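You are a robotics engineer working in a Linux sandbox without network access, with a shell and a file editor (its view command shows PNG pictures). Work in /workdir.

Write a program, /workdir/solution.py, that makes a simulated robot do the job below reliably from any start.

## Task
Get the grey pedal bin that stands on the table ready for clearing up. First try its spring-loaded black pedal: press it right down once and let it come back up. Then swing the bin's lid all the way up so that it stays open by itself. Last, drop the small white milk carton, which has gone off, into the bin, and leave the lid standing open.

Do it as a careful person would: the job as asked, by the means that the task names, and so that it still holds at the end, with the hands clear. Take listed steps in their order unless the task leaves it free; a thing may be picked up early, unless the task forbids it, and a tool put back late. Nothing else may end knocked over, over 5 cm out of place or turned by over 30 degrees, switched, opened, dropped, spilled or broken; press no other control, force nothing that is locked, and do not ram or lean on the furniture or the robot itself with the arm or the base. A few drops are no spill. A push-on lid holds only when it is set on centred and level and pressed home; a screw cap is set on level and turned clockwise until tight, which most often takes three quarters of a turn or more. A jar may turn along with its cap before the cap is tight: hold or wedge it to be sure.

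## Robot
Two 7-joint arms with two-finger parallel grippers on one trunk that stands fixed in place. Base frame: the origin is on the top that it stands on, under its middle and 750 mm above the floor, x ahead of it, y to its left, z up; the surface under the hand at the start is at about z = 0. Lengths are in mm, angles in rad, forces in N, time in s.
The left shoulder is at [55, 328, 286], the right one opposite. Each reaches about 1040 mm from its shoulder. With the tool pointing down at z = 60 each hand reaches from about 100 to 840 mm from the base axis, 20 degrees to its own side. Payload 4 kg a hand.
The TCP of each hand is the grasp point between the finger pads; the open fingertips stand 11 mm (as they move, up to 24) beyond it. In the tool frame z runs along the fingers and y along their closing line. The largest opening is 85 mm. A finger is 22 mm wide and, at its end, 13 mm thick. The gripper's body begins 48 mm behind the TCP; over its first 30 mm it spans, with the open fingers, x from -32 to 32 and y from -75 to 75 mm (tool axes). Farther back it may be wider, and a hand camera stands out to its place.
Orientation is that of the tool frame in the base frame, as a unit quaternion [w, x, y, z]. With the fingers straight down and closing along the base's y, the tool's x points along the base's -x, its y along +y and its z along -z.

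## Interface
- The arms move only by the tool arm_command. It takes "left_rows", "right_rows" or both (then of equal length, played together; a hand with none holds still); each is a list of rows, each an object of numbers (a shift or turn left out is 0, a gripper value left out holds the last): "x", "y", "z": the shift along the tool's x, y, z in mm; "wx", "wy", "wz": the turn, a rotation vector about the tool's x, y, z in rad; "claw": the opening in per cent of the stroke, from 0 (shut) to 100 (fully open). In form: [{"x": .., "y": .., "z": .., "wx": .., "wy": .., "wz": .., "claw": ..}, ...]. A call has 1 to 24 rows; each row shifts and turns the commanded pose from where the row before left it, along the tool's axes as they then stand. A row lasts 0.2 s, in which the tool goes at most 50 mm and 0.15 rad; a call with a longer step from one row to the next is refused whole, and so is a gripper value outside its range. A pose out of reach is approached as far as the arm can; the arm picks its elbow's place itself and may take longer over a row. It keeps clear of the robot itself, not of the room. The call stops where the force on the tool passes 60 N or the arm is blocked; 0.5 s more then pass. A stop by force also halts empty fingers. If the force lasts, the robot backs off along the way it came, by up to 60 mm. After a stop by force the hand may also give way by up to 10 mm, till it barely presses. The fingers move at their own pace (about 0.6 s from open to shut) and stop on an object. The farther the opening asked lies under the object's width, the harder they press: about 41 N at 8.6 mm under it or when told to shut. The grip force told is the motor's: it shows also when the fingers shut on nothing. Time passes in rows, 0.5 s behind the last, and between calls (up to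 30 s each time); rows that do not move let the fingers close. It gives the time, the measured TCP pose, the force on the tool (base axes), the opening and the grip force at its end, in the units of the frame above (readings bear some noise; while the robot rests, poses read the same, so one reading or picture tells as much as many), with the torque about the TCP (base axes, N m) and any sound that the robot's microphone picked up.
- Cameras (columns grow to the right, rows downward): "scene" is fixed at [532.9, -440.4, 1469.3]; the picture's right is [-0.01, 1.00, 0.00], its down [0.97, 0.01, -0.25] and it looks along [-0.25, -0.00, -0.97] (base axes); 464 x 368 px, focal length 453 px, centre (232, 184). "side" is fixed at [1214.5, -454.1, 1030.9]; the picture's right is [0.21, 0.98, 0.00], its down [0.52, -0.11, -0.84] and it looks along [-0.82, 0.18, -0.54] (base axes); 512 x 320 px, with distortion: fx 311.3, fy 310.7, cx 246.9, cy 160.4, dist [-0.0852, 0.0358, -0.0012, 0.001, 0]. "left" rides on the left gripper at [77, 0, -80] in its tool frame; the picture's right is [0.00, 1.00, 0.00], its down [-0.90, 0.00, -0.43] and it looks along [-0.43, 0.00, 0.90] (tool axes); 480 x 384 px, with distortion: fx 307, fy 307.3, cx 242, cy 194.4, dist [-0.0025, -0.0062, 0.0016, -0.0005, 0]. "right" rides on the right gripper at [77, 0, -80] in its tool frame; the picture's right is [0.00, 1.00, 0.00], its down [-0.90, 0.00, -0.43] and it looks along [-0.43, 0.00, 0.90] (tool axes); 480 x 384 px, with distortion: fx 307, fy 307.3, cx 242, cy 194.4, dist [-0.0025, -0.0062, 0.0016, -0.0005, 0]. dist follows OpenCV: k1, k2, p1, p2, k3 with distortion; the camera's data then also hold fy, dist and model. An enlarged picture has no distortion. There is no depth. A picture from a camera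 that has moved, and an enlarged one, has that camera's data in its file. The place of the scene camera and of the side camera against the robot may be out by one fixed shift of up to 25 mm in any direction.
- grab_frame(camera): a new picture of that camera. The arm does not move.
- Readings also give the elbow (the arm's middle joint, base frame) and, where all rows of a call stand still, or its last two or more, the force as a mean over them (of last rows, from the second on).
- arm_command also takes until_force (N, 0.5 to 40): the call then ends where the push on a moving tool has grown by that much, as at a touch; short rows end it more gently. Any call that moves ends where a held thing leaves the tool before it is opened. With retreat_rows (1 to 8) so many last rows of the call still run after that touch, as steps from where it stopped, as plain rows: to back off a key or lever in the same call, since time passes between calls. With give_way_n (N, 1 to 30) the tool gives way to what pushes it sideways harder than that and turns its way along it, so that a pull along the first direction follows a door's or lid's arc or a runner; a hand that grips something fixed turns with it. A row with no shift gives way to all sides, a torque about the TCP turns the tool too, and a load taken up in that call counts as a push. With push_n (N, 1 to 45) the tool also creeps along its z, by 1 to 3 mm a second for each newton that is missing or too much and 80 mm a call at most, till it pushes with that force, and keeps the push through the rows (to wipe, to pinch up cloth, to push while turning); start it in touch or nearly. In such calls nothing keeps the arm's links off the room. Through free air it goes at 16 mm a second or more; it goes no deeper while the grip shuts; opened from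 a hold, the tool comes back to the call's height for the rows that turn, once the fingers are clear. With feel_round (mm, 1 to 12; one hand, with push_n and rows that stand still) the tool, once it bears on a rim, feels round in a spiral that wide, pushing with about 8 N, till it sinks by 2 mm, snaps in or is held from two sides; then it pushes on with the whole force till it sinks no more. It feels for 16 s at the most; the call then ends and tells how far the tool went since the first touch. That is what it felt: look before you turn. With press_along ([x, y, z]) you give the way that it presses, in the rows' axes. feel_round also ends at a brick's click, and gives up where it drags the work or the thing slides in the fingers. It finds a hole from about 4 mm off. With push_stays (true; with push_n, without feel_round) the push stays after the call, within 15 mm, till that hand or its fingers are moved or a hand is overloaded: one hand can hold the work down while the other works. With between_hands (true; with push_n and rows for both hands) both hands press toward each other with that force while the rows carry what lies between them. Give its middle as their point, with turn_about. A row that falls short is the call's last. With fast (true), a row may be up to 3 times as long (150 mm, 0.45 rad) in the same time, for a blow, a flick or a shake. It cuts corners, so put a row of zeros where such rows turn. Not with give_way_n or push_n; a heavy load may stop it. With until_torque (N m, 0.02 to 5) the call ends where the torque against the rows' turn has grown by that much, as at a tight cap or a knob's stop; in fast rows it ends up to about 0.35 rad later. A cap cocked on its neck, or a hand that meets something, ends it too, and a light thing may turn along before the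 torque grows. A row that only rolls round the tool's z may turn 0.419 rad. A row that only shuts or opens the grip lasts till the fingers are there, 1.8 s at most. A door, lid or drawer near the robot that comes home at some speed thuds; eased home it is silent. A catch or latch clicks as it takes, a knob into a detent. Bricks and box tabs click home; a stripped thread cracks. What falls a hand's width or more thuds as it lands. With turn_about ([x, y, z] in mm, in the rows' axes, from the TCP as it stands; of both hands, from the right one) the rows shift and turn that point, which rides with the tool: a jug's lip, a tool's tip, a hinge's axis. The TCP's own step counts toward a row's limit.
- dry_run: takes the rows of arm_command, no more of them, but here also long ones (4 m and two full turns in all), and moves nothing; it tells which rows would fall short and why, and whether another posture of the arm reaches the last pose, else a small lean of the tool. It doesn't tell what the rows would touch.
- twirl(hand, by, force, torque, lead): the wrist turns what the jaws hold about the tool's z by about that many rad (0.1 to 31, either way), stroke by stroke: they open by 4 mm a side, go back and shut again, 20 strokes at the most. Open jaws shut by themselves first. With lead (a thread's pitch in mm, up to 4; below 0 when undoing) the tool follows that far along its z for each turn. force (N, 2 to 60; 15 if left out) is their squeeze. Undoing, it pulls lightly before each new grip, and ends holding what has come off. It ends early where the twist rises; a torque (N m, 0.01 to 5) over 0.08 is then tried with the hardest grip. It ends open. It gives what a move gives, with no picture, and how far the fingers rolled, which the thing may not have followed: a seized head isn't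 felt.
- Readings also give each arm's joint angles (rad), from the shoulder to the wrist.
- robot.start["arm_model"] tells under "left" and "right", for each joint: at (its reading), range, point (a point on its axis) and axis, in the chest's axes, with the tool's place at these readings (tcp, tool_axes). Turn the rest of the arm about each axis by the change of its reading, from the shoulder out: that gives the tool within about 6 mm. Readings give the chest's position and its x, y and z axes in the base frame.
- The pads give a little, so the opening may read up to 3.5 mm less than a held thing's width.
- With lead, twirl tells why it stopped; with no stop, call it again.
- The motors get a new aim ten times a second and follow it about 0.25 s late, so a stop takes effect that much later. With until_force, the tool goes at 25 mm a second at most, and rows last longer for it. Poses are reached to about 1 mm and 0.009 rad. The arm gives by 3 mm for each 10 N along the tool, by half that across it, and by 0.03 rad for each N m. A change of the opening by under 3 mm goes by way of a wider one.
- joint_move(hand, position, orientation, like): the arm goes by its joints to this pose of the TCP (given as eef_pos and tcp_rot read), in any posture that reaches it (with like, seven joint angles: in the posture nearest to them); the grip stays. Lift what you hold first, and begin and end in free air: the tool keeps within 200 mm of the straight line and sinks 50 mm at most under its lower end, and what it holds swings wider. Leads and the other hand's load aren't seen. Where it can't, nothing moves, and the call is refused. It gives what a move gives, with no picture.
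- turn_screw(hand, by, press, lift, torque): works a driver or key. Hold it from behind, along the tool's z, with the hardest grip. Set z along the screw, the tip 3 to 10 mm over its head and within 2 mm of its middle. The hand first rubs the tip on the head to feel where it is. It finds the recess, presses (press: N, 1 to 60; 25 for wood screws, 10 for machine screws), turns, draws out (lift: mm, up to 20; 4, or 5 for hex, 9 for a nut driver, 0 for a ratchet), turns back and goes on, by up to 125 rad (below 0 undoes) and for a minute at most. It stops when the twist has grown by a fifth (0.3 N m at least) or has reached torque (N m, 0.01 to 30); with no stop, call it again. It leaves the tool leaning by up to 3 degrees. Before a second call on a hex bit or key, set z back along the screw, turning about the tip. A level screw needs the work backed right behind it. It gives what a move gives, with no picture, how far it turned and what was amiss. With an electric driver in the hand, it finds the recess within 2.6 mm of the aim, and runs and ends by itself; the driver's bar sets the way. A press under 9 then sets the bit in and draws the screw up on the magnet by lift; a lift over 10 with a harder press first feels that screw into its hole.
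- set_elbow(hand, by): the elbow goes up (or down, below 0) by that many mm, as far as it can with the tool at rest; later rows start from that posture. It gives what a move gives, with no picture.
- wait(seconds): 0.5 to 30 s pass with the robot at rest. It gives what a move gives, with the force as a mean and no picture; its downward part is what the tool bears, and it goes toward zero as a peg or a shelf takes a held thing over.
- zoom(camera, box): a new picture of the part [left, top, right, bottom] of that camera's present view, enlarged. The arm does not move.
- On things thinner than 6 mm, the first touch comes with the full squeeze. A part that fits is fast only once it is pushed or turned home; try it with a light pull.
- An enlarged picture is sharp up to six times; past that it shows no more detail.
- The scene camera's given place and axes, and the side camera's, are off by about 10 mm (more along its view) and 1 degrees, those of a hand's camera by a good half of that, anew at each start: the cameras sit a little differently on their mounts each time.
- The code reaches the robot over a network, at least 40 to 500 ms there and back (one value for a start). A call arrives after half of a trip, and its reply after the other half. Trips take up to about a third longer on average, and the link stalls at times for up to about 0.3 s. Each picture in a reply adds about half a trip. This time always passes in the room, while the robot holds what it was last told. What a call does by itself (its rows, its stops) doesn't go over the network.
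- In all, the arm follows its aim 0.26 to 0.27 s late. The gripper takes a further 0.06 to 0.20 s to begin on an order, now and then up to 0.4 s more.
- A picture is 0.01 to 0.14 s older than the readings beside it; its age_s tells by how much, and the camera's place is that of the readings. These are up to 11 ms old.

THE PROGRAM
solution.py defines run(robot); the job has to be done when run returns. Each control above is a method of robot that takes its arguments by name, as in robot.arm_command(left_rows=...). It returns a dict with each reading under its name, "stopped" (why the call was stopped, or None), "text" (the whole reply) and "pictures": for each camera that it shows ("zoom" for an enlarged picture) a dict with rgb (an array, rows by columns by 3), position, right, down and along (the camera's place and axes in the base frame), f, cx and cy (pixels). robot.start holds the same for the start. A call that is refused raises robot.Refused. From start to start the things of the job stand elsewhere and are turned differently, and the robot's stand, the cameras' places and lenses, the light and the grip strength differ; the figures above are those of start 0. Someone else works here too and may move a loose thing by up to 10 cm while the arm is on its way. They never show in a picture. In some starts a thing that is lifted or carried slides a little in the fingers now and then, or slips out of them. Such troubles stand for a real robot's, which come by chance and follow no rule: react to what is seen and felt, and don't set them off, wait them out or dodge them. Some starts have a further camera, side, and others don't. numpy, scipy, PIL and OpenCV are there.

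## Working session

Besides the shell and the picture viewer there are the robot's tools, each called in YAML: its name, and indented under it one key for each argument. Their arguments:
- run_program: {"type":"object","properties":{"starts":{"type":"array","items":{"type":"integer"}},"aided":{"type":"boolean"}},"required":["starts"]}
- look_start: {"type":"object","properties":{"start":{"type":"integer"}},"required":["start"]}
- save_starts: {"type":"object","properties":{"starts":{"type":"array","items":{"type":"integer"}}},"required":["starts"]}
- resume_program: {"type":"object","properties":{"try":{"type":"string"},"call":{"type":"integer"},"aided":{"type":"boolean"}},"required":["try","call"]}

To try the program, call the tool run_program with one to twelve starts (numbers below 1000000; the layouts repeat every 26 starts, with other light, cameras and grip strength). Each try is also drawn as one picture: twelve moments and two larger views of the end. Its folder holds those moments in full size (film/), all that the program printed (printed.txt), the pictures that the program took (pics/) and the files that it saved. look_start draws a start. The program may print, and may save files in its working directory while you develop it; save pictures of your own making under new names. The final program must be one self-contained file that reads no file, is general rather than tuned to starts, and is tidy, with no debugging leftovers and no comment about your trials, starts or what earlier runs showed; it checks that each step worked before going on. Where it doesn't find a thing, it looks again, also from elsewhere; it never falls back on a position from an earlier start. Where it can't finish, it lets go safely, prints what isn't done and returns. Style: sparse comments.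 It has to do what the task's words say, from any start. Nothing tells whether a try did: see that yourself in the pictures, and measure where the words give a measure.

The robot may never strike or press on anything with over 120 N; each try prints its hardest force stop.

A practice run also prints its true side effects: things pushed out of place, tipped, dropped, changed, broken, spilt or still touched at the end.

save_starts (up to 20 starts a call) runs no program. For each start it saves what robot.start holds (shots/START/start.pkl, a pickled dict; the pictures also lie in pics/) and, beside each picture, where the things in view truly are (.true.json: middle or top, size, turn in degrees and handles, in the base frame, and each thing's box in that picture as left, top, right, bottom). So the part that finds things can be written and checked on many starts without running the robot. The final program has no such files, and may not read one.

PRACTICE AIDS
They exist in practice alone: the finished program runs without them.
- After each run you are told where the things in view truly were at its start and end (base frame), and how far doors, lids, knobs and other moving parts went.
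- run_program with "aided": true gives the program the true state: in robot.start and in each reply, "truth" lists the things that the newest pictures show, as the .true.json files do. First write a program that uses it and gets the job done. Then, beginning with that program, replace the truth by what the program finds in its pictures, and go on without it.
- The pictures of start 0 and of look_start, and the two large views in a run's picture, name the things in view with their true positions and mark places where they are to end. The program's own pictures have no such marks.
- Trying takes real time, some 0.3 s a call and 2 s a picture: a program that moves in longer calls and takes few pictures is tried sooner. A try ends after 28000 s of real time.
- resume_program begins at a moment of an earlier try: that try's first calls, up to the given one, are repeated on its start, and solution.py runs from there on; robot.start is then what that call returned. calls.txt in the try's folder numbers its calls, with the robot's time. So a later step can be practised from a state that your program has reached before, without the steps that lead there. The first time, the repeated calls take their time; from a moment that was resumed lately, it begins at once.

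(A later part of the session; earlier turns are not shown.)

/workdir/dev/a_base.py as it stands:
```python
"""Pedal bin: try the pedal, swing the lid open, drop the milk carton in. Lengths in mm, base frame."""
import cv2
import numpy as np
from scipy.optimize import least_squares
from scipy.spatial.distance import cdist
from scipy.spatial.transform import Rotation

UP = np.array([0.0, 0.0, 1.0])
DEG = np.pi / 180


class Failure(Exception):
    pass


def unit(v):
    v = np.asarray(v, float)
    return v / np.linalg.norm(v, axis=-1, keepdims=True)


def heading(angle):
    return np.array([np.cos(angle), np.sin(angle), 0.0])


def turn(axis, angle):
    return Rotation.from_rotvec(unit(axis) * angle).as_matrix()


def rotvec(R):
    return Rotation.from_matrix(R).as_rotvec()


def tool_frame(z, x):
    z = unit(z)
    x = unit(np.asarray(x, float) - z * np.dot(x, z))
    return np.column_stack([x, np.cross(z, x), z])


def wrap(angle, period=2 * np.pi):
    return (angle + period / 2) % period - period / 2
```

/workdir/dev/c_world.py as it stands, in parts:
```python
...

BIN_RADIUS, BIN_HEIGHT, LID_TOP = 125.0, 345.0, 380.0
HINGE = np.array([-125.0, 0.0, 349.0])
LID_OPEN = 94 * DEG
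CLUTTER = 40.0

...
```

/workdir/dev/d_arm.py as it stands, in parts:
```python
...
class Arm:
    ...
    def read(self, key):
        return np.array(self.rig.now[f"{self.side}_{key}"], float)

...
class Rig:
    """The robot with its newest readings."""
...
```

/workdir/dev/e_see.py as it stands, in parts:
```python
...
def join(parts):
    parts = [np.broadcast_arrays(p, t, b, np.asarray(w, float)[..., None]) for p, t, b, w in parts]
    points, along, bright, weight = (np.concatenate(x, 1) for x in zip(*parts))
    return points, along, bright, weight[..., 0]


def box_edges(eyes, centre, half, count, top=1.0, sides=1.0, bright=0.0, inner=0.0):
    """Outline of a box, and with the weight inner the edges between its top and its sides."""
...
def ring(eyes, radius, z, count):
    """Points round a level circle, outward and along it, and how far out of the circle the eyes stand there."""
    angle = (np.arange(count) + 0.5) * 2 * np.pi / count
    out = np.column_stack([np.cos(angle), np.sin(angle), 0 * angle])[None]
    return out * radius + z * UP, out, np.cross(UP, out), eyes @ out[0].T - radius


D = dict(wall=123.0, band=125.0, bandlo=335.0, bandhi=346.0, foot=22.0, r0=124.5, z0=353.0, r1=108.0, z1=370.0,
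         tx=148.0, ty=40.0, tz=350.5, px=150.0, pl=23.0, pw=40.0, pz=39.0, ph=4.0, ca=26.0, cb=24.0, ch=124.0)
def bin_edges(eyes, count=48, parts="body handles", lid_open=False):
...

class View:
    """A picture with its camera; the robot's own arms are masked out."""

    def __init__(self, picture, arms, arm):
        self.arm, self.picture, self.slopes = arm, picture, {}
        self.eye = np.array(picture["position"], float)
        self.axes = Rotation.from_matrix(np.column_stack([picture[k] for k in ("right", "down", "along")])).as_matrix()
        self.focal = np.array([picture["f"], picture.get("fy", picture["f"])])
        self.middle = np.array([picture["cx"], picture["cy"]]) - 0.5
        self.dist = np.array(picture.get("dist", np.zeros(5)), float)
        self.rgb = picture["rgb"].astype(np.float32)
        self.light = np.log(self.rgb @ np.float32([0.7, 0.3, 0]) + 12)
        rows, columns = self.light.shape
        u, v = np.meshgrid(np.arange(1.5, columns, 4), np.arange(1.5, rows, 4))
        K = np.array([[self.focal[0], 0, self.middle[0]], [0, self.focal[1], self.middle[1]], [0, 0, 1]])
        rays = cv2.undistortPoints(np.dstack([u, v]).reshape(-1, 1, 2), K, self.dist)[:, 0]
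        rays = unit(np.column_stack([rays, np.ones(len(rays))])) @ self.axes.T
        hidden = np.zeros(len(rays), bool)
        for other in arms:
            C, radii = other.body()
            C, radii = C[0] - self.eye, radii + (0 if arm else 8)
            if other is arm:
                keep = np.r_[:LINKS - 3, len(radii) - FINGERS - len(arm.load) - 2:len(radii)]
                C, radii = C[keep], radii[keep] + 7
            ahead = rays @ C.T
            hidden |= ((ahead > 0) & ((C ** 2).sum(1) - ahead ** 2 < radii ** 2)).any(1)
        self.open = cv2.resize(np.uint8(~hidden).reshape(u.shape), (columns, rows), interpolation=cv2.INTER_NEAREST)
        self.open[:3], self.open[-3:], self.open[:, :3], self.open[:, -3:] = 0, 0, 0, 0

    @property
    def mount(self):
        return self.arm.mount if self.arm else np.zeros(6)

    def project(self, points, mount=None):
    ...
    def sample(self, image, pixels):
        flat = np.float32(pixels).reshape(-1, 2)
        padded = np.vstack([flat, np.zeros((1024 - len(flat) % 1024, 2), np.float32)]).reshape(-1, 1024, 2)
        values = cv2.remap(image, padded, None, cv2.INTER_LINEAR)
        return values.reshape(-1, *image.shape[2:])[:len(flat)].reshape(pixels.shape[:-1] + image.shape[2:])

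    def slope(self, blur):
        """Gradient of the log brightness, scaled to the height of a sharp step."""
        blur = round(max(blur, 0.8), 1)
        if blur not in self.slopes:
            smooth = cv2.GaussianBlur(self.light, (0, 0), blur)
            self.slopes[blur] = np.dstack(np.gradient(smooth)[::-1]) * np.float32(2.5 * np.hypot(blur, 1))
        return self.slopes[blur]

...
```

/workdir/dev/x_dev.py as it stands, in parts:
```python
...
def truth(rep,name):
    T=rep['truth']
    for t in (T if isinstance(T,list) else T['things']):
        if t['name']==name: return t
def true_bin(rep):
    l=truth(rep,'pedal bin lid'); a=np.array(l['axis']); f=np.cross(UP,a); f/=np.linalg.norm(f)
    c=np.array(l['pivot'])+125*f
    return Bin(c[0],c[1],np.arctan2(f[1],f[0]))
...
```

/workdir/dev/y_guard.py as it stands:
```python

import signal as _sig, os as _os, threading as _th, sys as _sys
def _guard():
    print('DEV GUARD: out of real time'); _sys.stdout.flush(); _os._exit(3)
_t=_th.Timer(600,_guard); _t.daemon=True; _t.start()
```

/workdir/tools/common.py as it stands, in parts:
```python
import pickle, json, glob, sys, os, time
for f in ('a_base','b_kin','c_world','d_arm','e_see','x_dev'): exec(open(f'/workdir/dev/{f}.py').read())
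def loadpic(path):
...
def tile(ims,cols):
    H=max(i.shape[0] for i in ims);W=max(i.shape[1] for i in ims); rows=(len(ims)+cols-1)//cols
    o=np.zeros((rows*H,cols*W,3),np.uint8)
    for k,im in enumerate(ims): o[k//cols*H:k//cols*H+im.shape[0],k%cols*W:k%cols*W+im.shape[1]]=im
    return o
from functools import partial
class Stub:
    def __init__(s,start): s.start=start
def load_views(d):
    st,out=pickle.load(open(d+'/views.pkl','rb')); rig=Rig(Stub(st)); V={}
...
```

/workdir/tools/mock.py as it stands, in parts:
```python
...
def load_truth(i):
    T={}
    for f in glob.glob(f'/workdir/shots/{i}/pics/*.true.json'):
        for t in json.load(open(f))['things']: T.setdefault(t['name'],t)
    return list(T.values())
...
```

```bash
cd /workdir; python3 - <<'E'
s=open('dev/e_see.py').read()
i=s.index("D = dict(wall"); j=s.index("class View:")
s=s[:i]+'''def bin_edges(eyes, count=48, body=True, handles=True, shut=True):
    found = []
    distance = np.linalg.norm(eyes - 200 * UP, axis=1)[:, None]
    if body:
        bearing, reach = np.arctan2(eyes[:, 1], eyes[:, 0]), np.hypot(eyes[:, 0], eyes[:, 1])
        for sign in (1, -1):
            angle = bearing + sign * np.arccos(np.minimum(WALL / reach, 1))
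            out = np.column_stack([np.cos(angle), np.sin(angle), 0 * angle])[:, None]
            heights = np.linspace(50, 310, count // 4)[:, None] * UP
            found.append((out * WALL + heights, UP, 0.0, np.clip((reach[:, None] - 150) / 80, 0, 1)))
        # Foot ring, and the dark band under the lid.
        for radius, z, way, least in [(WALL, 24, 1, 0.15), (123.5, 337.5, -1, 0.2)] + [(125, 348, 1, 0)] * shut:
            points, out, along, facing = ring(eyes, radius, z, count)
            free = (np.abs(out[..., 0]) < 0.92) | (not handles)
            found.append((points, along, way * UP - 0.3 * out * (least == 0), (facing > least * distance) & free))
        # The lid's outline runs along a ring where the slopes above and below it face different ways.
        for radius, z, below, above in [(125, 355.5, 0, 0.97), (109.5, 370.5, 0.97, 5.5)] * shut:
            points, out, along, facing = ring(eyes, radius, z, count)
            height = eyes[:, 2:] - z
            found.append((points, along, 0.0, (facing + below * height < 0) & (facing + above * height > 0)))
    if handles:
        boxes = [([150, 0, 36.5], [21, 45, 9])] + [([134, 0, 352], [10, 35, 2])] * shut
        points, along, bright, weight = join([e for box in boxes for e in box_edges(eyes, *box, count // 10)])
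        sight = eyes[:, None] - points
        near = np.maximum(-(points * sight)[..., :2].sum(-1) / (sight[..., :2] ** 2).sum(-1), 0)
        near = np.clip((BIN_HEIGHT + 18 - points[..., 2]) / sight[..., 2], 0, near)
        passes = np.linalg.norm((points + near[..., None] * sight)[..., :2], axis=-1)
        found.append((points, along, bright, weight * (passes > BIN_RADIUS + 1) * (points[..., 0] > 125)))
    return join(found)


def carton_edges(eyes, half, count=6):
    return join(box_edges(eyes, [0, 0, half[2]], half, count, sides=0.5, bright=1.0, inner=0.7))


'''+s[j:]
open('dev/e_see.py','w').write(s)
s=open('dev/c_world.py').read()
s=s.replace("BIN_RADIUS, BIN_HEIGHT, LID_TOP = 125.0, 345.0, 380.0","BIN_RADIUS, WALL, BIN_HEIGHT, LID_TOP = 125.0, 122.5, 345.0, 380.0")
s=s.replace("CLUTTER = 40.0","STANDING, LYING_FLAT, LYING_EDGE = (27.0, 22.0, 62.0), (62.0, 27.0, 23.0), (62.0, 23.0, 27.0)\nCLUTTER = 40.0")
open('dev/c_world.py','w').write(s)
s=open('dev/a_base.py').read()
s=s.replace("import cv2\n","from functools import partial\n\nimport cv2\n")
open('dev/a_base.py','w').write(s)
E
cat > dev/f_find.py <<'E'


# ---------------------------------------------------------------- finding

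def table_grid(step):
    x, y = np.meshgrid(np.arange(-100, 1100, step), np.arange(-1200, 1200, step), indexing="ij")
    reach = np.hypot(x - 60, np.abs(y) - 330)
    return np.dstack([x, y]).astype(float), (reach > 110) & (reach < 950)


def plainness(view, spots, radius, z, blur):
    """How even and how light a level disc over each spot looks (0 to 1)."""
    disc = np.array([heading(a) * radius * r for k, r in enumerate((0.45, 0.9)) for a in np.arange(5) * 1.257 + k])
    pixels = view.project(np.column_stack([spots, np.full(len(spots), z)])[:, None] + disc)
    seen = view.sample(view.open, pixels) + 1e-6
    even = np.exp(-(np.linalg.norm(view.sample(view.slope(blur), pixels), axis=-1) / 0.5) ** 2)
    light = np.clip((view.sample(view.light, pixels) - view.dark) / 0.5, 0, 1)
    return (even * light * seen).sum(1) / seen.sum(1) * (seen.max(1) > 0.5)


def bin_evidence(view, step=12):
    spots, usable = table_grid(step)
    usable[usable] = plainness(view, spots[usable], 100, 370, 1.0) > 0.3
    poses = np.pad(spots[usable], ((0, 0), (0, 2)))
    evidence = np.zeros(usable.shape)
    if len(poses):
        blur = 0.4 * step * view.focal[0] / max(view.eye[2] - 250, 300)
        score, share = view.score(partial(bin_edges, count=32, handles=False), poses, blur)
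        evidence[usable] = (score * plainness(view, poses[:, :2], 100, 370, 1.0) - 0.2) * np.sqrt(share)
    return evidence


def carton_scores(view, spots, half, step):
    """The best score over all turns at each spot, with that turn."""
    yaws = np.arange(0, 180, 15 if half == STANDING else 10) * DEG
    top = plainness(view, spots, 12, 2 * half[2], 1.0) if half == STANDING else np.ones(len(spots))
    pixels = view.project(np.column_stack([spots, np.full(len(spots), 2 * half[2])]))
    likely = (top > 0.3) & (view.sample(view.white, pixels) > 0.5) & (view.sample(view.open, pixels) > 0)
    best, yaw = np.zeros(len(spots)), np.zeros(len(spots))
    if likely.any():
        poses = np.pad(np.repeat(spots[likely], len(yaws), 0), ((0, 0), (0, 2)))
        poses[:, 3] = np.tile(yaws, likely.sum())
        blur = 0.4 * step * view.focal[0] / max(view.eye[2] - 2 * half[2], 150)
        score, share = view.score(partial(carton_edges, half=half, count=3), poses, blur)
        score = (score * np.minimum(share + 0.2, 1)).reshape(-1, len(yaws))
        best[likely], yaw[likely] = score.max(1) * np.minimum(top[likely] + 0.3, 1), yaws[score.argmax(1)]
    return best, yaw


def carton_evidence(view, half, step=6):
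    spots, usable = table_grid(step)
    evidence = np.zeros(usable.shape)
    evidence[usable] = np.maximum(carton_scores(view, spots[usable], half, step)[0] - 0.25, 0)
    return evidence


def peaks(evidences, views, step, count=6):
    """The places that the views speak for most, each view with leeway for its camera's errors."""
    total = 0
    for evidence, view in zip(evidences, views):
        leeway = (12 if view.arm else 25) / step
        size = 2 * int(2 * leeway) + 1
        offsets = np.arange(size) - size // 2
        drop = 0.04 * (offsets[:, None] ** 2 + offsets ** 2) / leeway ** 2
        total = total + np.maximum(grey_dilation(evidence, structure=-drop), 0) ** 2
    spots, found = table_grid(step)[0], []
    for _ in range(count):
        k = np.unravel_index(total.argmax(), total.shape)
        if total[k] > 0:
            found.append((spots[k], total[k]))
        total = np.where(np.linalg.norm(spots - spots[k], axis=2) < 70, 0, total)
    return found
E
sed -i 's/^from scipy.optimize import least_squares/from scipy.ndimage import grey_dilation\nfrom scipy.optimize import least_squares/' dev/a_base.py
python3 - <<'E'
s=open('/workdir/dev/e_see.py').read()
s=s.replace("""        self.open[:3], self.open[-3:], self.open[:, :3], self.open[:, -3:] = 0, 0, 0, 0
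""","""        self.open[:3], self.open[-3:], self.open[:, :3], self.open[:, -3:] = 0, 0, 0, 0
        self.dark = np.percentile(self.light[self.open > 0], 20)
        smooth = cv2.GaussianBlur(self.rgb, (0, 0), 1.5)
        pale = smooth.min(2) > 0.6 * smooth.max(2)
        self.white = np.float32(pale & (cv2.GaussianBlur(self.light, (0, 0), 1.5) > self.dark + 0.5))
""")
open('/workdir/dev/e_see.py','w').write(s)
E
sed -i "s/'e_see','x_dev')/'e_see','f_find','x_dev')/" tools/common.py
cat > tools/coarse.py <<'E'
exec(open('tools/common.py').read())
sys.path.insert(0,'tools'); from mock import load_truth
ids=sorted(int(os.path.basename(d)) for d in glob.glob('shots/*'))[int(sys.argv[1])::int(sys.argv[2])]
for i in ids:
    st=pickle.load(open(f'shots/{i}/start.pkl','rb')); st['truth']=load_truth(i); rig=Rig(Stub(st)); b=true_bin(st); m=np.array(truth(st,'milk carton')['centre'][:2])
    t=time.time(); V=[rig.view(c,st['pictures'][c]) for c in('scene','left','right','side')]
    out='%3d'%i
    for name,f,step,true in(('bin',bin_evidence,12,b.centre[:2]),('carton',lambda v:carton_evidence(v,STANDING),6,m)):
        E=[f(v) for v in V]
        for n in(3,4):
            P=peaks(E[:n],V[:n],step); d=[np.linalg.norm(p-true) for p,s in P]; r=next((k for k,x in enumerate(d) if x<75),-1)
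            other=max([s for k,(p,s) in enumerate(P) if d[k]>120] or [0])
            out+=' | %s r%2d e%3d %.2f/%.2f'%(name[0],r,d[r],P[r][1],other)
    print(out,'%.1fs'%(time.time()-t),flush=True)
E
export OMP_NUM_THREADS=1 OPENBLAS_NUM_THREADS=1; (timeout 500 python3 tools/coarse.py 0 2 > /tmp/c0.txt & timeout 500 python3 tools/coarse.py 1 2 > /tmp/c1.txt; wait); sort -n /tmp/c0.txt /tmp/c1.txt
```

```text
  0 | b r 0 e  6 0.19/0.02 | b r 0 e  6 0.56/0.02 | c r 0 e  8 0.30/0.12 | c r 0 e  6 0.49/0.13 13.8s
  1 | b r 0 e 15 0.10/0.01 | b r 0 e 26 0.38/0.02 | c r 0 e 12 0.42/0.12 | c r 0 e 13 0.67/0.12 13.1s
  2 | b r 0 e 26 0.24/0.03 | b r 0 e 15 0.37/0.03 | c r 0 e 21 0.29/0.16 | c r 0 e  8 0.56/0.16 13.3s
  3 | b r 0 e 24 0.39/0.02 | b r 0 e  8 0.61/0.02 | c r 0 e 31 0.36/0.18 | c r 0 e 19 0.71/0.27 11.4s
  4 | b r 0 e 28 0.17/0.01 | b r 0 e 20 0.50/0.01 | c r 0 e 16 0.66/0.13 | c r 0 e 16 0.81/0.14 13.6s
  5 | b r 0 e 15 0.30/0.01 | b r 0 e  6 0.55/0.01 | c r 0 e  6 0.34/0.11 | c r 0 e  6 0.68/0.14 9.5s
  6 | b r 0 e 20 0.23/0.01 | b r 0 e 18 0.48/0.04 | c r 0 e 31 0.34/0.14 | c r 0 e 25 0.69/0.16 11.9s
  7 | b r 0 e 18 0.32/0.00 | b r 0 e 18 0.58/0.01 | c r 0 e  9 0.52/0.09 | c r 0 e  9 0.82/0.09 11.6s
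  8 | b r 0 e 26 0.28/0.01 | b r 0 e 15 0.45/0.02 | c r 0 e 37 0.20/0.11 | c r 0 e 17 0.47/0.14 13.2s
  9 | b r 0 e 20 0.14/0.02 | b r 0 e 20 0.33/0.02 | c r 0 e  9 0.40/0.15 | c r 0 e 30 0.79/0.15 16.2s
 10 | b r 0 e 22 0.15/0.01 | b r 0 e 11 0.44/0.01 | c r 0 e  1 0.83/0.17 | c r 0 e  1 1.04/0.17 11.8s
 11 | b r 0 e 54 0.04/0.01 | b r 0 e 26 0.29/0.03 | c r 0 e 56 0.38/0.13 | c r 0 e 38 0.64/0.14 13.0s
 12 | b r 0 e 22 0.47/0.01 | b r 0 e 18 0.70/0.01 | c r 0 e  6 0.41/0.10 | c r 0 e  6 0.64/0.12 14.4s
 13 | b r 0 e 18 0.06/0.01 | b r 0 e  6 0.28/0.02 | c r 0 e  5 0.43/0.15 | c r 0 e  2 0.67/0.16 12.3s
 14 | b r 1 e 22 0.03/0.06 | b r 0 e 30 0.25/0.06 | c r 0 e  2 0.70/0.15 | c r 0 e  2 0.85/0.15 12.4s
 15 | b r 0 e 20 0.24/0.01 | b r 0 e 20 0.46/0.04 | c r 0 e  3 0.62/0.13 | c r 0 e  3 0.88/0.13 11.8s
 16 | b r 0 e 34 0.13/0.01 | b r 0 e 22 0.34/0.02 | c r 0 e  6 0.59/0.14 | c r 0 e  6 0.82/0.14 12.0s
 17 | b r 0 e 11 0.30/0.03 | b r 0 e 11 0.45/0.03 | c r 0 e 21 0.42/0.15 | c r 0 e 23 0.72/0.15 12.5s
 18 | b r 0 e 37 0.23/0.01 | b r 0 e 22 0.46/0.01 | c r 0 e 12 0.59/0.13 | c r 0 e 11 0.78/0.16 10.1s
 19 | b r 0 e 15 0.10/0.01 | b r 0 e 15 0.33/0.01 | c r 0 e 23 0.18/0.13 | c r 0 e 13 0.36/0.13 12.1s
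 20 | b r 0 e 15 0.28/0.02 | b r 0 e 15 0.48/0.02 | c r 0 e  4 0.38/0.12 | c r 0 e  4 0.70/0.13 12.8s
 21 | b r 0 e 26 0.06/0.04 | b r 0 e 26 0.25/0.04 | c r 0 e 14 0.56/0.12 | c r 0 e 14 0.77/0.12 14.8s
 22 | b r 0 e 20 0.03/0.01 | b r 0 e 18 0.24/0.02 | c r 0 e  3 0.56/0.14 | c r 0 e  3 0.79/0.14 9.6s
 23 | b r 0 e 30 0.23/0.01 | b r 0 e 18 0.39/0.01 | c r 0 e  6 0.59/0.09 | c r 0 e  6 0.95/0.11 12.1s
 24 | b r 0 e 43 0.09/0.01 | b r 0 e 31 0.26/0.01 | c r 0 e 55 0.36/0.11 | c r 0 e 45 0.72/0.11 15.9s
 25 | b r 0 e  6 0.26/0.01 | b r 0 e  6 0.44/0.02 | c r 0 e  7 0.57/0.15 | c r 0 e  7 0.83/0.15 9.3s
 26 | b r 0 e 33 0.27/0.02 | b r 0 e 20 0.44/0.02 | c r 0 e 24 0.22/0.11 | c r 0 e 24 0.42/0.11 13.6s
 27 | b r 0 e 15 0.36/0.02 | b r 0 e 26 0.52/0.02 | c r 0 e  4 0.66/0.18 | c r 0 e  8 0.97/0.18 14.6s
 28 | b r 0 e 18 0.26/0.01 | b r 0 e 18 0.49/0.02 | c r 0 e 20 0.27/0.11 | c r 0 e 20 0.56/0.11 11.4s
 29 | b r 0 e 46 0.35/0.01 | b r 0 e 35 0.60/0.01 | c r 0 e 48 0.29/0.15 | c r 0 e 36 0.56/0.19 12.8s
 30 | b r 0 e  6 0.18/0.01 | b r 0 e 20 0.42/0.01 | c r 0 e  6 0.74/0.14 | c r 0 e  7 1.00/0.14 11.8s
 31 | b r 0 e  6 0.08/0.01 | b r 0 e 15 0.29/0.01 | c r 0 e 10 0.86/0.12 | c r 0 e 10 1.15/0.12 9.8s
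 32 | b r 0 e 18 0.22/0.02 | b r 0 e 11 0.42/0.02 | c r 0 e 23 0.42/0.14 | c r 0 e 20 0.73/0.14 13.1s
 33 | b r 0 e  3 0.45/0.02 | b r 0 e 15 0.68/0.02 | c r 0 e  7 0.47/0.07 | c r 0 e  7 0.74/0.11 11.7s
 34 | b r 0 e 18 0.19/0.01 | b r 0 e 22 0.43/0.01 | c r 0 e 16 0.26/0.11 | c r 0 e 19 0.50/0.12 12.2s
 35 | b r 0 e 45 0.22/0.03 | b r 0 e 28 0.34/0.01 | c r 0 e  9 0.43/0.15 | c r 0 e  9 0.72/0.15 12.4s
 36 | b r 0 e 30 0.33/0.01 | b r 0 e 30 0.52/0.01 | c r 0 e 12 0.77/0.17 | c r 0 e 12 0.84/0.17 10.2s
 37 | b r 0 e 15 0.28/0.01 | b r 0 e 15 0.51/0.01 | c r 0 e  6 0.61/0.11 | c r 0 e  6 0.86/0.11 11.1s
 38 | b r 0 e  3 0.36/0.01 | b r 0 e 15 0.62/0.01 | c r 0 e  8 0.50/0.16 | c r 0 e 10 0.76/0.16 10.1s
 39 | b r 0 e 42 0.30/0.02 | b r 0 e 31 0.44/0.02 | c r 0 e 11 0.42/0.14 | c r 0 e  5 0.62/0.15 11.4s
 40 | b r 0 e 18 0.15/0.01 | b r 0 e  6 0.36/0.01 | c r 0 e 19 0.47/0.16 | c r 0 e 13 0.78/0.16 10.1s
 41 | b r 0 e 15 0.24/0.01 | b r 0 e 26 0.55/0.01 | c r 0 e  5 0.39/0.14 | c r 0 e  9 0.63/0.14 10.7s
 42 | b r 0 e 33 0.26/0.01 | b r 0 e 33 0.42/0.01 | c r 0 e  3 0.46/0.13 | c r 0 e  6 0.62/0.15 12.6s
 43 | b r 0 e 43 0.36/0.05 | b r 0 e 31 0.63/0.05 | c r 0 e 37 0.43/0.14 | c r 0 e 24 0.66/0.14 11.4s
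 44 | b r 0 e 42 0.31/0.01 | b r 0 e 42 0.42/0.01 | c r 0 e 13 0.53/0.13 | c r 0 e 19 0.88/0.13 6.2s
 45 | b r 0 e 42 0.27/0.02 | b r 0 e 26 0.45/0.02 | c r 0 e 40 0.19/0.16 | c r 0 e 26 0.31/0.16 11.5s
 46 | b r 0 e 31 0.24/0.01 | b r 0 e 31 0.44/0.01 | c r 0 e 10 0.63/0.12 | c r 0 e 10 0.95/0.12 8.2s
 47 | b r 0 e 18 0.25/0.01 | b r 0 e 18 0.48/0.01 | c r 0 e  9 0.61/0.11 | c r 0 e  9 0.88/0.11 11.9s
 48 | b r 2 e  6 0.02/0.02 | b r 0 e 15 0.27/0.02 | c r 0 e  5 0.69/0.16 | c r 0 e  5 0.97/0.18 7.5s
 49 | b r 0 e 18 0.26/0.01 | b r 0 e 22 0.49/0.02 | c r 0 e  6 0.73/0.11 | c r 0 e 12 1.00/0.11 12.1s
 50 | b r 0 e 11 0.35/0.01 | b r 0 e 11 0.64/0.01 | c r 0 e  4 0.40/0.11 | c r 0 e 10 0.70/0.11 11.8s
 51 | b r 0 e 15 0.11/0.01 | b r 0 e 18 0.35/0.02 | c r 0 e  6 0.45/0.18 | c r 0 e  2 0.64/0.18 9.1s
 55 | b r 0 e 52 0.32/0.05 | b r 0 e 35 0.53/0.00 | c r 0 e 58 0.48/0.08 | c r 0 e 34 0.66/0.00 14.0s
 59 | b r 0 e 25 0.49/0.02 | b r 0 e 25 0.73/0.03 | c r 0 e 13 0.59/0.12 | c r 0 e 13 0.84/0.28 7.9s
 64 | b r 0 e 24 0.30/0.02 | b r 0 e 16 0.61/0.04 | c r 0 e  7 0.52/0.24 | c r 0 e  7 0.75/0.27 8.0s
 81 | b r 0 e 10 0.48/0.02 | b r 0 e 10 0.76/0.03 | c r 0 e  9 0.42/0.10 | c r 0 e  8 0.76/0.15 8.7s
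 85 | b r 0 e  8 0.44/0.01 | b r 0 e  8 0.78/0.01 | c r 0 e  5 0.65/0.10 | c r 0 e  4 0.92/0.12 11.2s
 90 | b r 0 e 22 0.36/0.05 | b r 0 e 22 0.67/0.05 | c r 0 e  7 0.51/0.13 | c r 0 e 10 0.67/0.13 8.0s
107 | b r 0 e 35 0.38/0.02 | b r 0 e 24 0.67/0.02 | c r 0 e 44 0.27/0.26 | c r 0 e 31 0.70/0.26 12.0s
111 | b r 0 e 30 0.32/0.02 | b r 0 e 23 0.59/0.02 | c r 0 e  5 0.57/0.29 | c r 0 e  6 0.86/0.29 10.5s
```

```bash
cd /workdir; ls; ls dev tools; wc -l dev/*.py; cat tools/build.sh; cat dev/a_base.py dev/b_kin.py dev/c_world.py
```

```text
dev
pics
runs
shots
solution.py
start0
tools
view
dev:
a_base.py
b_kin.py
c_world.py
d_arm.py
e1.py
e2.py
e3.py
e4.py
e5.py
e_see.py
f_find.py
kin0.py
lib0.py
x_dev.py
y_guard.py

tools:
build.sh
calib.py
coarse.py
common.py
mock.py
mont.py
rm.py
summ.py
   43 dev/a_base.py
   80 dev/b_kin.py
   62 dev/c_world.py
  228 dev/d_arm.py
   23 dev/e1.py
   21 dev/e2.py
   61 dev/e3.py
   14 dev/e4.py
   27 dev/e5.py
  223 dev/e_see.py
   72 dev/f_find.py
   32 dev/kin0.py
   49 dev/lib0.py
   13 dev/x_dev.py
    5 dev/y_guard.py
  953 total
#!/bin/bash
cd /workdir/dev; cat a_base.py b_kin.py c_world.py d_arm.py "$@" y_guard.py > ../solution.py
"""Pedal bin: try the pedal, swing the lid open, drop the milk carton in. Lengths in mm, base frame."""
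from functools import partial

import cv2
import numpy as np
from scipy.ndimage import grey_dilation
from scipy.optimize import least_squares
from scipy.spatial.distance import cdist
from scipy.spatial.transform import Rotation

UP = np.array([0.0, 0.0, 1.0])
DEG = np.pi / 180


class Failure(Exception):
    pass


def unit(v):
    v = np.asarray(v, float)
    return v / np.linalg.norm(v, axis=-1, keepdims=True)


def heading(angle):
    return np.array([np.cos(angle), np.sin(angle), 0.0])


def turn(axis, angle):
    return Rotation.from_rotvec(unit(axis) * angle).as_matrix()


def rotvec(R):
    return Rotation.from_matrix(R).as_rotvec()


def tool_frame(z, x):
    z = unit(z)
    x = unit(np.asarray(x, float) - z * np.dot(x, z))
    return np.column_stack([x, np.cross(z, x), z])


def wrap(angle, period=2 * np.pi):
    return (angle + period / 2) % period - period / 2


# ---------------------------------------------------------------- arm model

# Spheres round the links: (joint, next joint, fraction of the way, radius).
LINK_SPHERES = [(0, 1, 0.0, 50), (0, 1, 1.0, 75), (1, 3, 0.18, 66), (1, 3, 0.34, 54), (1, 3, 0.5, 50),
                (1, 3, 0.66, 54), (1, 3, 0.83, 64), (1, 3, 1.0, 74), (3, 5, 0.22, 66), (3, 5, 0.42, 52),
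                (3, 5, 0.62, 44), (3, 5, 0.8, 50), (3, 5, 1.0, 62), (5, 6, 0.35, 50), (5, 6, 0.68, 44)]
LINKS = len(LINK_SPHERES)
FINGERS = 4


def tool_spheres(opening):
    """Spheres (x, y, z, radius) round gripper and camera in the tool frame; the fingers come last."""
    w = opening / 2
    tip = 24 - 13 * (opening / 85) ** 2
    return np.array([[0, 0, -145, 46], [0, 0, -110, 44], [0, 0, -76, 36], [52, 0, -122, 34], [80, 0, -94, 34],
                     [0, 42, -72, 28], [0, -42, -72, 28], [0, 28 + 0.6 * w, -42, 23], [0, -28 - 0.6 * w, -42, 23],
                     [0, w + 9, -14, 15], [0, -w - 9, -14, 15], [0, w + 4, tip - 11, 12], [0, -w - 4, tip - 11, 12]])


class Kinematics:
    def __init__(self, start, side):
        model = start["arm_model"][side]
        origin, axes = np.array(start["chest position"], float), np.array(start["chest axes"], float)
        self.rest = np.array(model["at"])
        self.low, self.high = np.array(model["range"]).T
        self.points = np.array(model["point"]) @ axes + origin
        self.axes = unit(np.array(model["axis"]) @ axes)
        self.tcp = np.array(model["tcp"]) @ axes + origin
        self.tool = Rotation.from_matrix((np.array(model["tool_axes"]) @ axes).T).as_matrix()
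        self.cross = np.array([np.cross(np.eye(3), a) for a in self.axes])
        self.shoulder = self.points[1]

    def forward(self, Q):
        """TCP, tool rotation, joint points and joint axes for a batch of postures."""
        d = np.atleast_2d(Q) - self.rest
        n = len(d)
        R, t = np.tile(np.eye(3), (n, 1, 1)), np.zeros((n, 3))
        points, axes = np.empty((n, 7, 3)), np.empty((n, 7, 3))
        for i, K in enumerate(self.cross):
            points[:, i], axes[:, i] = R @ self.points[i] + t, R @ self.axes[i]
            a = d[:, i, None, None]
            R = R @ (np.eye(3) + np.sin(a) * K + (1 - np.cos(a)) * (K @ K))
            t = points[:, i] - R @ self.points[i]
        return R @ self.tcp + t, R @ self.tool, points, axes

    def inverse(self, p, R, Q, margin=0.1, steps=40):
        """Damped least squares from the seeds Q; gives the postures and which of them got there."""
        low, high = self.low + margin, self.high - margin
        Q = np.clip(np.atleast_2d(Q), low, high)
        p, R = np.broadcast_to(p, (len(Q), 3)), np.broadcast_to(R, (len(Q), 3, 3))
        todo = np.arange(len(Q))
        for _ in range(steps):
            q = Q[todo]
            tcp, tool, points, axes = self.forward(q)
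            error = np.hstack([(p[todo] - tcp) / 300, rotvec(R[todo] @ tool.transpose(0, 2, 1))])
            far = np.linalg.norm(error, axis=1) > 1e-3
            todo, q, error = todo[far], q[far], error[far, :, None]
            if not len(todo):
                break
            J = np.concatenate([np.cross(axes, tcp[:, None] - points) / 300, axes], 2)[far]
            for _ in range(2):
                dq = (J @ np.linalg.solve(J.transpose(0, 2, 1) @ J + 1e-3 * np.eye(6), error))[..., 0]
                J = J * ~(((q <= low) & (dq < 0)) | ((q >= high) & (dq > 0)))[..., None]
            dq *= np.minimum(1, 0.6 / (np.abs(dq).max(1, keepdims=True) + 1e-9))
            Q[todo] = np.clip(q + dq, low, high)
        reached = np.ones(len(Q), bool)
        reached[todo] = False
        return Q, reached

    def slack(self, Q):
        return np.minimum(Q - self.low, self.high - Q).min(-1)

    def spheres(self, Q, on_tool):
        tcp, tool, points, _ = self.forward(Q)
        a, b, part, radii = np.array(LINK_SPHERES).T
        links = points[:, a.astype(int)] * (1 - part[:, None]) + points[:, b.astype(int)] * part[:, None]
        hand = tcp[:, None] + on_tool[:, :3] @ tool.transpose(0, 2, 1)
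        return np.concatenate([links, hand], 1), np.concatenate([radii, on_tool[:, 3]])


# ---------------------------------------------------------------- things and free space

BIN_RADIUS, WALL, BIN_HEIGHT, LID_TOP = 125.0, 122.5, 345.0, 380.0
HINGE = np.array([-125.0, 0.0, 349.0])
LID_OPEN = 94 * DEG
STANDING, LYING_FLAT, LYING_EDGE = (27.0, 22.0, 62.0), (62.0, 27.0, 23.0), (62.0, 23.0, 27.0)
CLUTTER = 40.0


class Bin:
    """The bin's frame has its origin under the middle, x toward the pedal and z up."""

    def __init__(self, x, y, yaw):
        self.centre, self.yaw, self.R = np.array([x, y, 0.0]), yaw, turn(UP, yaw)
        self.front = self.R[:, 0]

    def point(self, local):
        return self.centre + np.asarray(local, float) @ self.R.T

    def local(self, points):
        return (points - self.centre) @ self.R

    def on_lid(self, local, angle):
        return self.point(HINGE + (np.asarray(local, float) - HINGE) @ turn([0, -1, 0], angle).T)


def cylinder_gap(radial, z, radius, bottom, top):
    a, b = radial - radius, np.maximum(z - top, bottom - z)
    return np.hypot(np.maximum(a, 0), np.maximum(b, 0)) + np.minimum(np.maximum(a, b), 0)


class Room:
    def __init__(self):
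        self.bin = None
        self.lid = 0.0
        self.carton = None

    def bin_gap(self, C, lid):
        L = self.bin.local(C)
        wall = cylinder_gap(np.abs(np.hypot(L[..., 0], L[..., 1]) - 119), L[..., 2], 8, 0, BIN_HEIGHT + 2)
        x, z = L[..., 0] - HINGE[0], L[..., 2] - HINGE[2]
        x, z = x * np.cos(lid) + z * np.sin(lid) + HINGE[0], z * np.cos(lid) - x * np.sin(lid) + HINGE[2]
        disc = cylinder_gap(np.hypot(x, L[..., 1]), z, BIN_RADIUS + 3, BIN_HEIGHT, LID_TOP)
        tab = cylinder_gap(np.hypot(x - 112, L[..., 1]), z, 45, BIN_HEIGHT, BIN_HEIGHT + 12)
        return np.minimum(wall, np.minimum(disc, tab))

    def gaps(self, C, radii, lid=None, carton=True):
        """Free distance of each sphere."""
        gap = C[..., 2] - np.where(np.arange(len(radii)) < LINKS + 5, CLUTTER, 0)
        mast = np.hypot(C[..., 0] + 0.25 * C[..., 2], C[..., 1])
        gap = np.minimum(gap, cylinder_gap(mast, C[..., 2], 60, 0, 1000))
        if self.bin is None:
            own = np.hypot(C[..., 0] - 60, np.abs(C[..., 1]) - 330) < 130
            gap = np.minimum(gap, np.where(own, np.inf, C[..., 2] - LID_TOP))
        else:
            gap = np.minimum(gap, self.bin_gap(C, self.lid if lid is None else lid))
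        if carton and self.carton is not None:
            d = C - self.carton
            gap = np.minimum(gap, cylinder_gap(np.hypot(d[..., 0], d[..., 1]), C[..., 2], 70, 0, 128))
        return gap - radii
```

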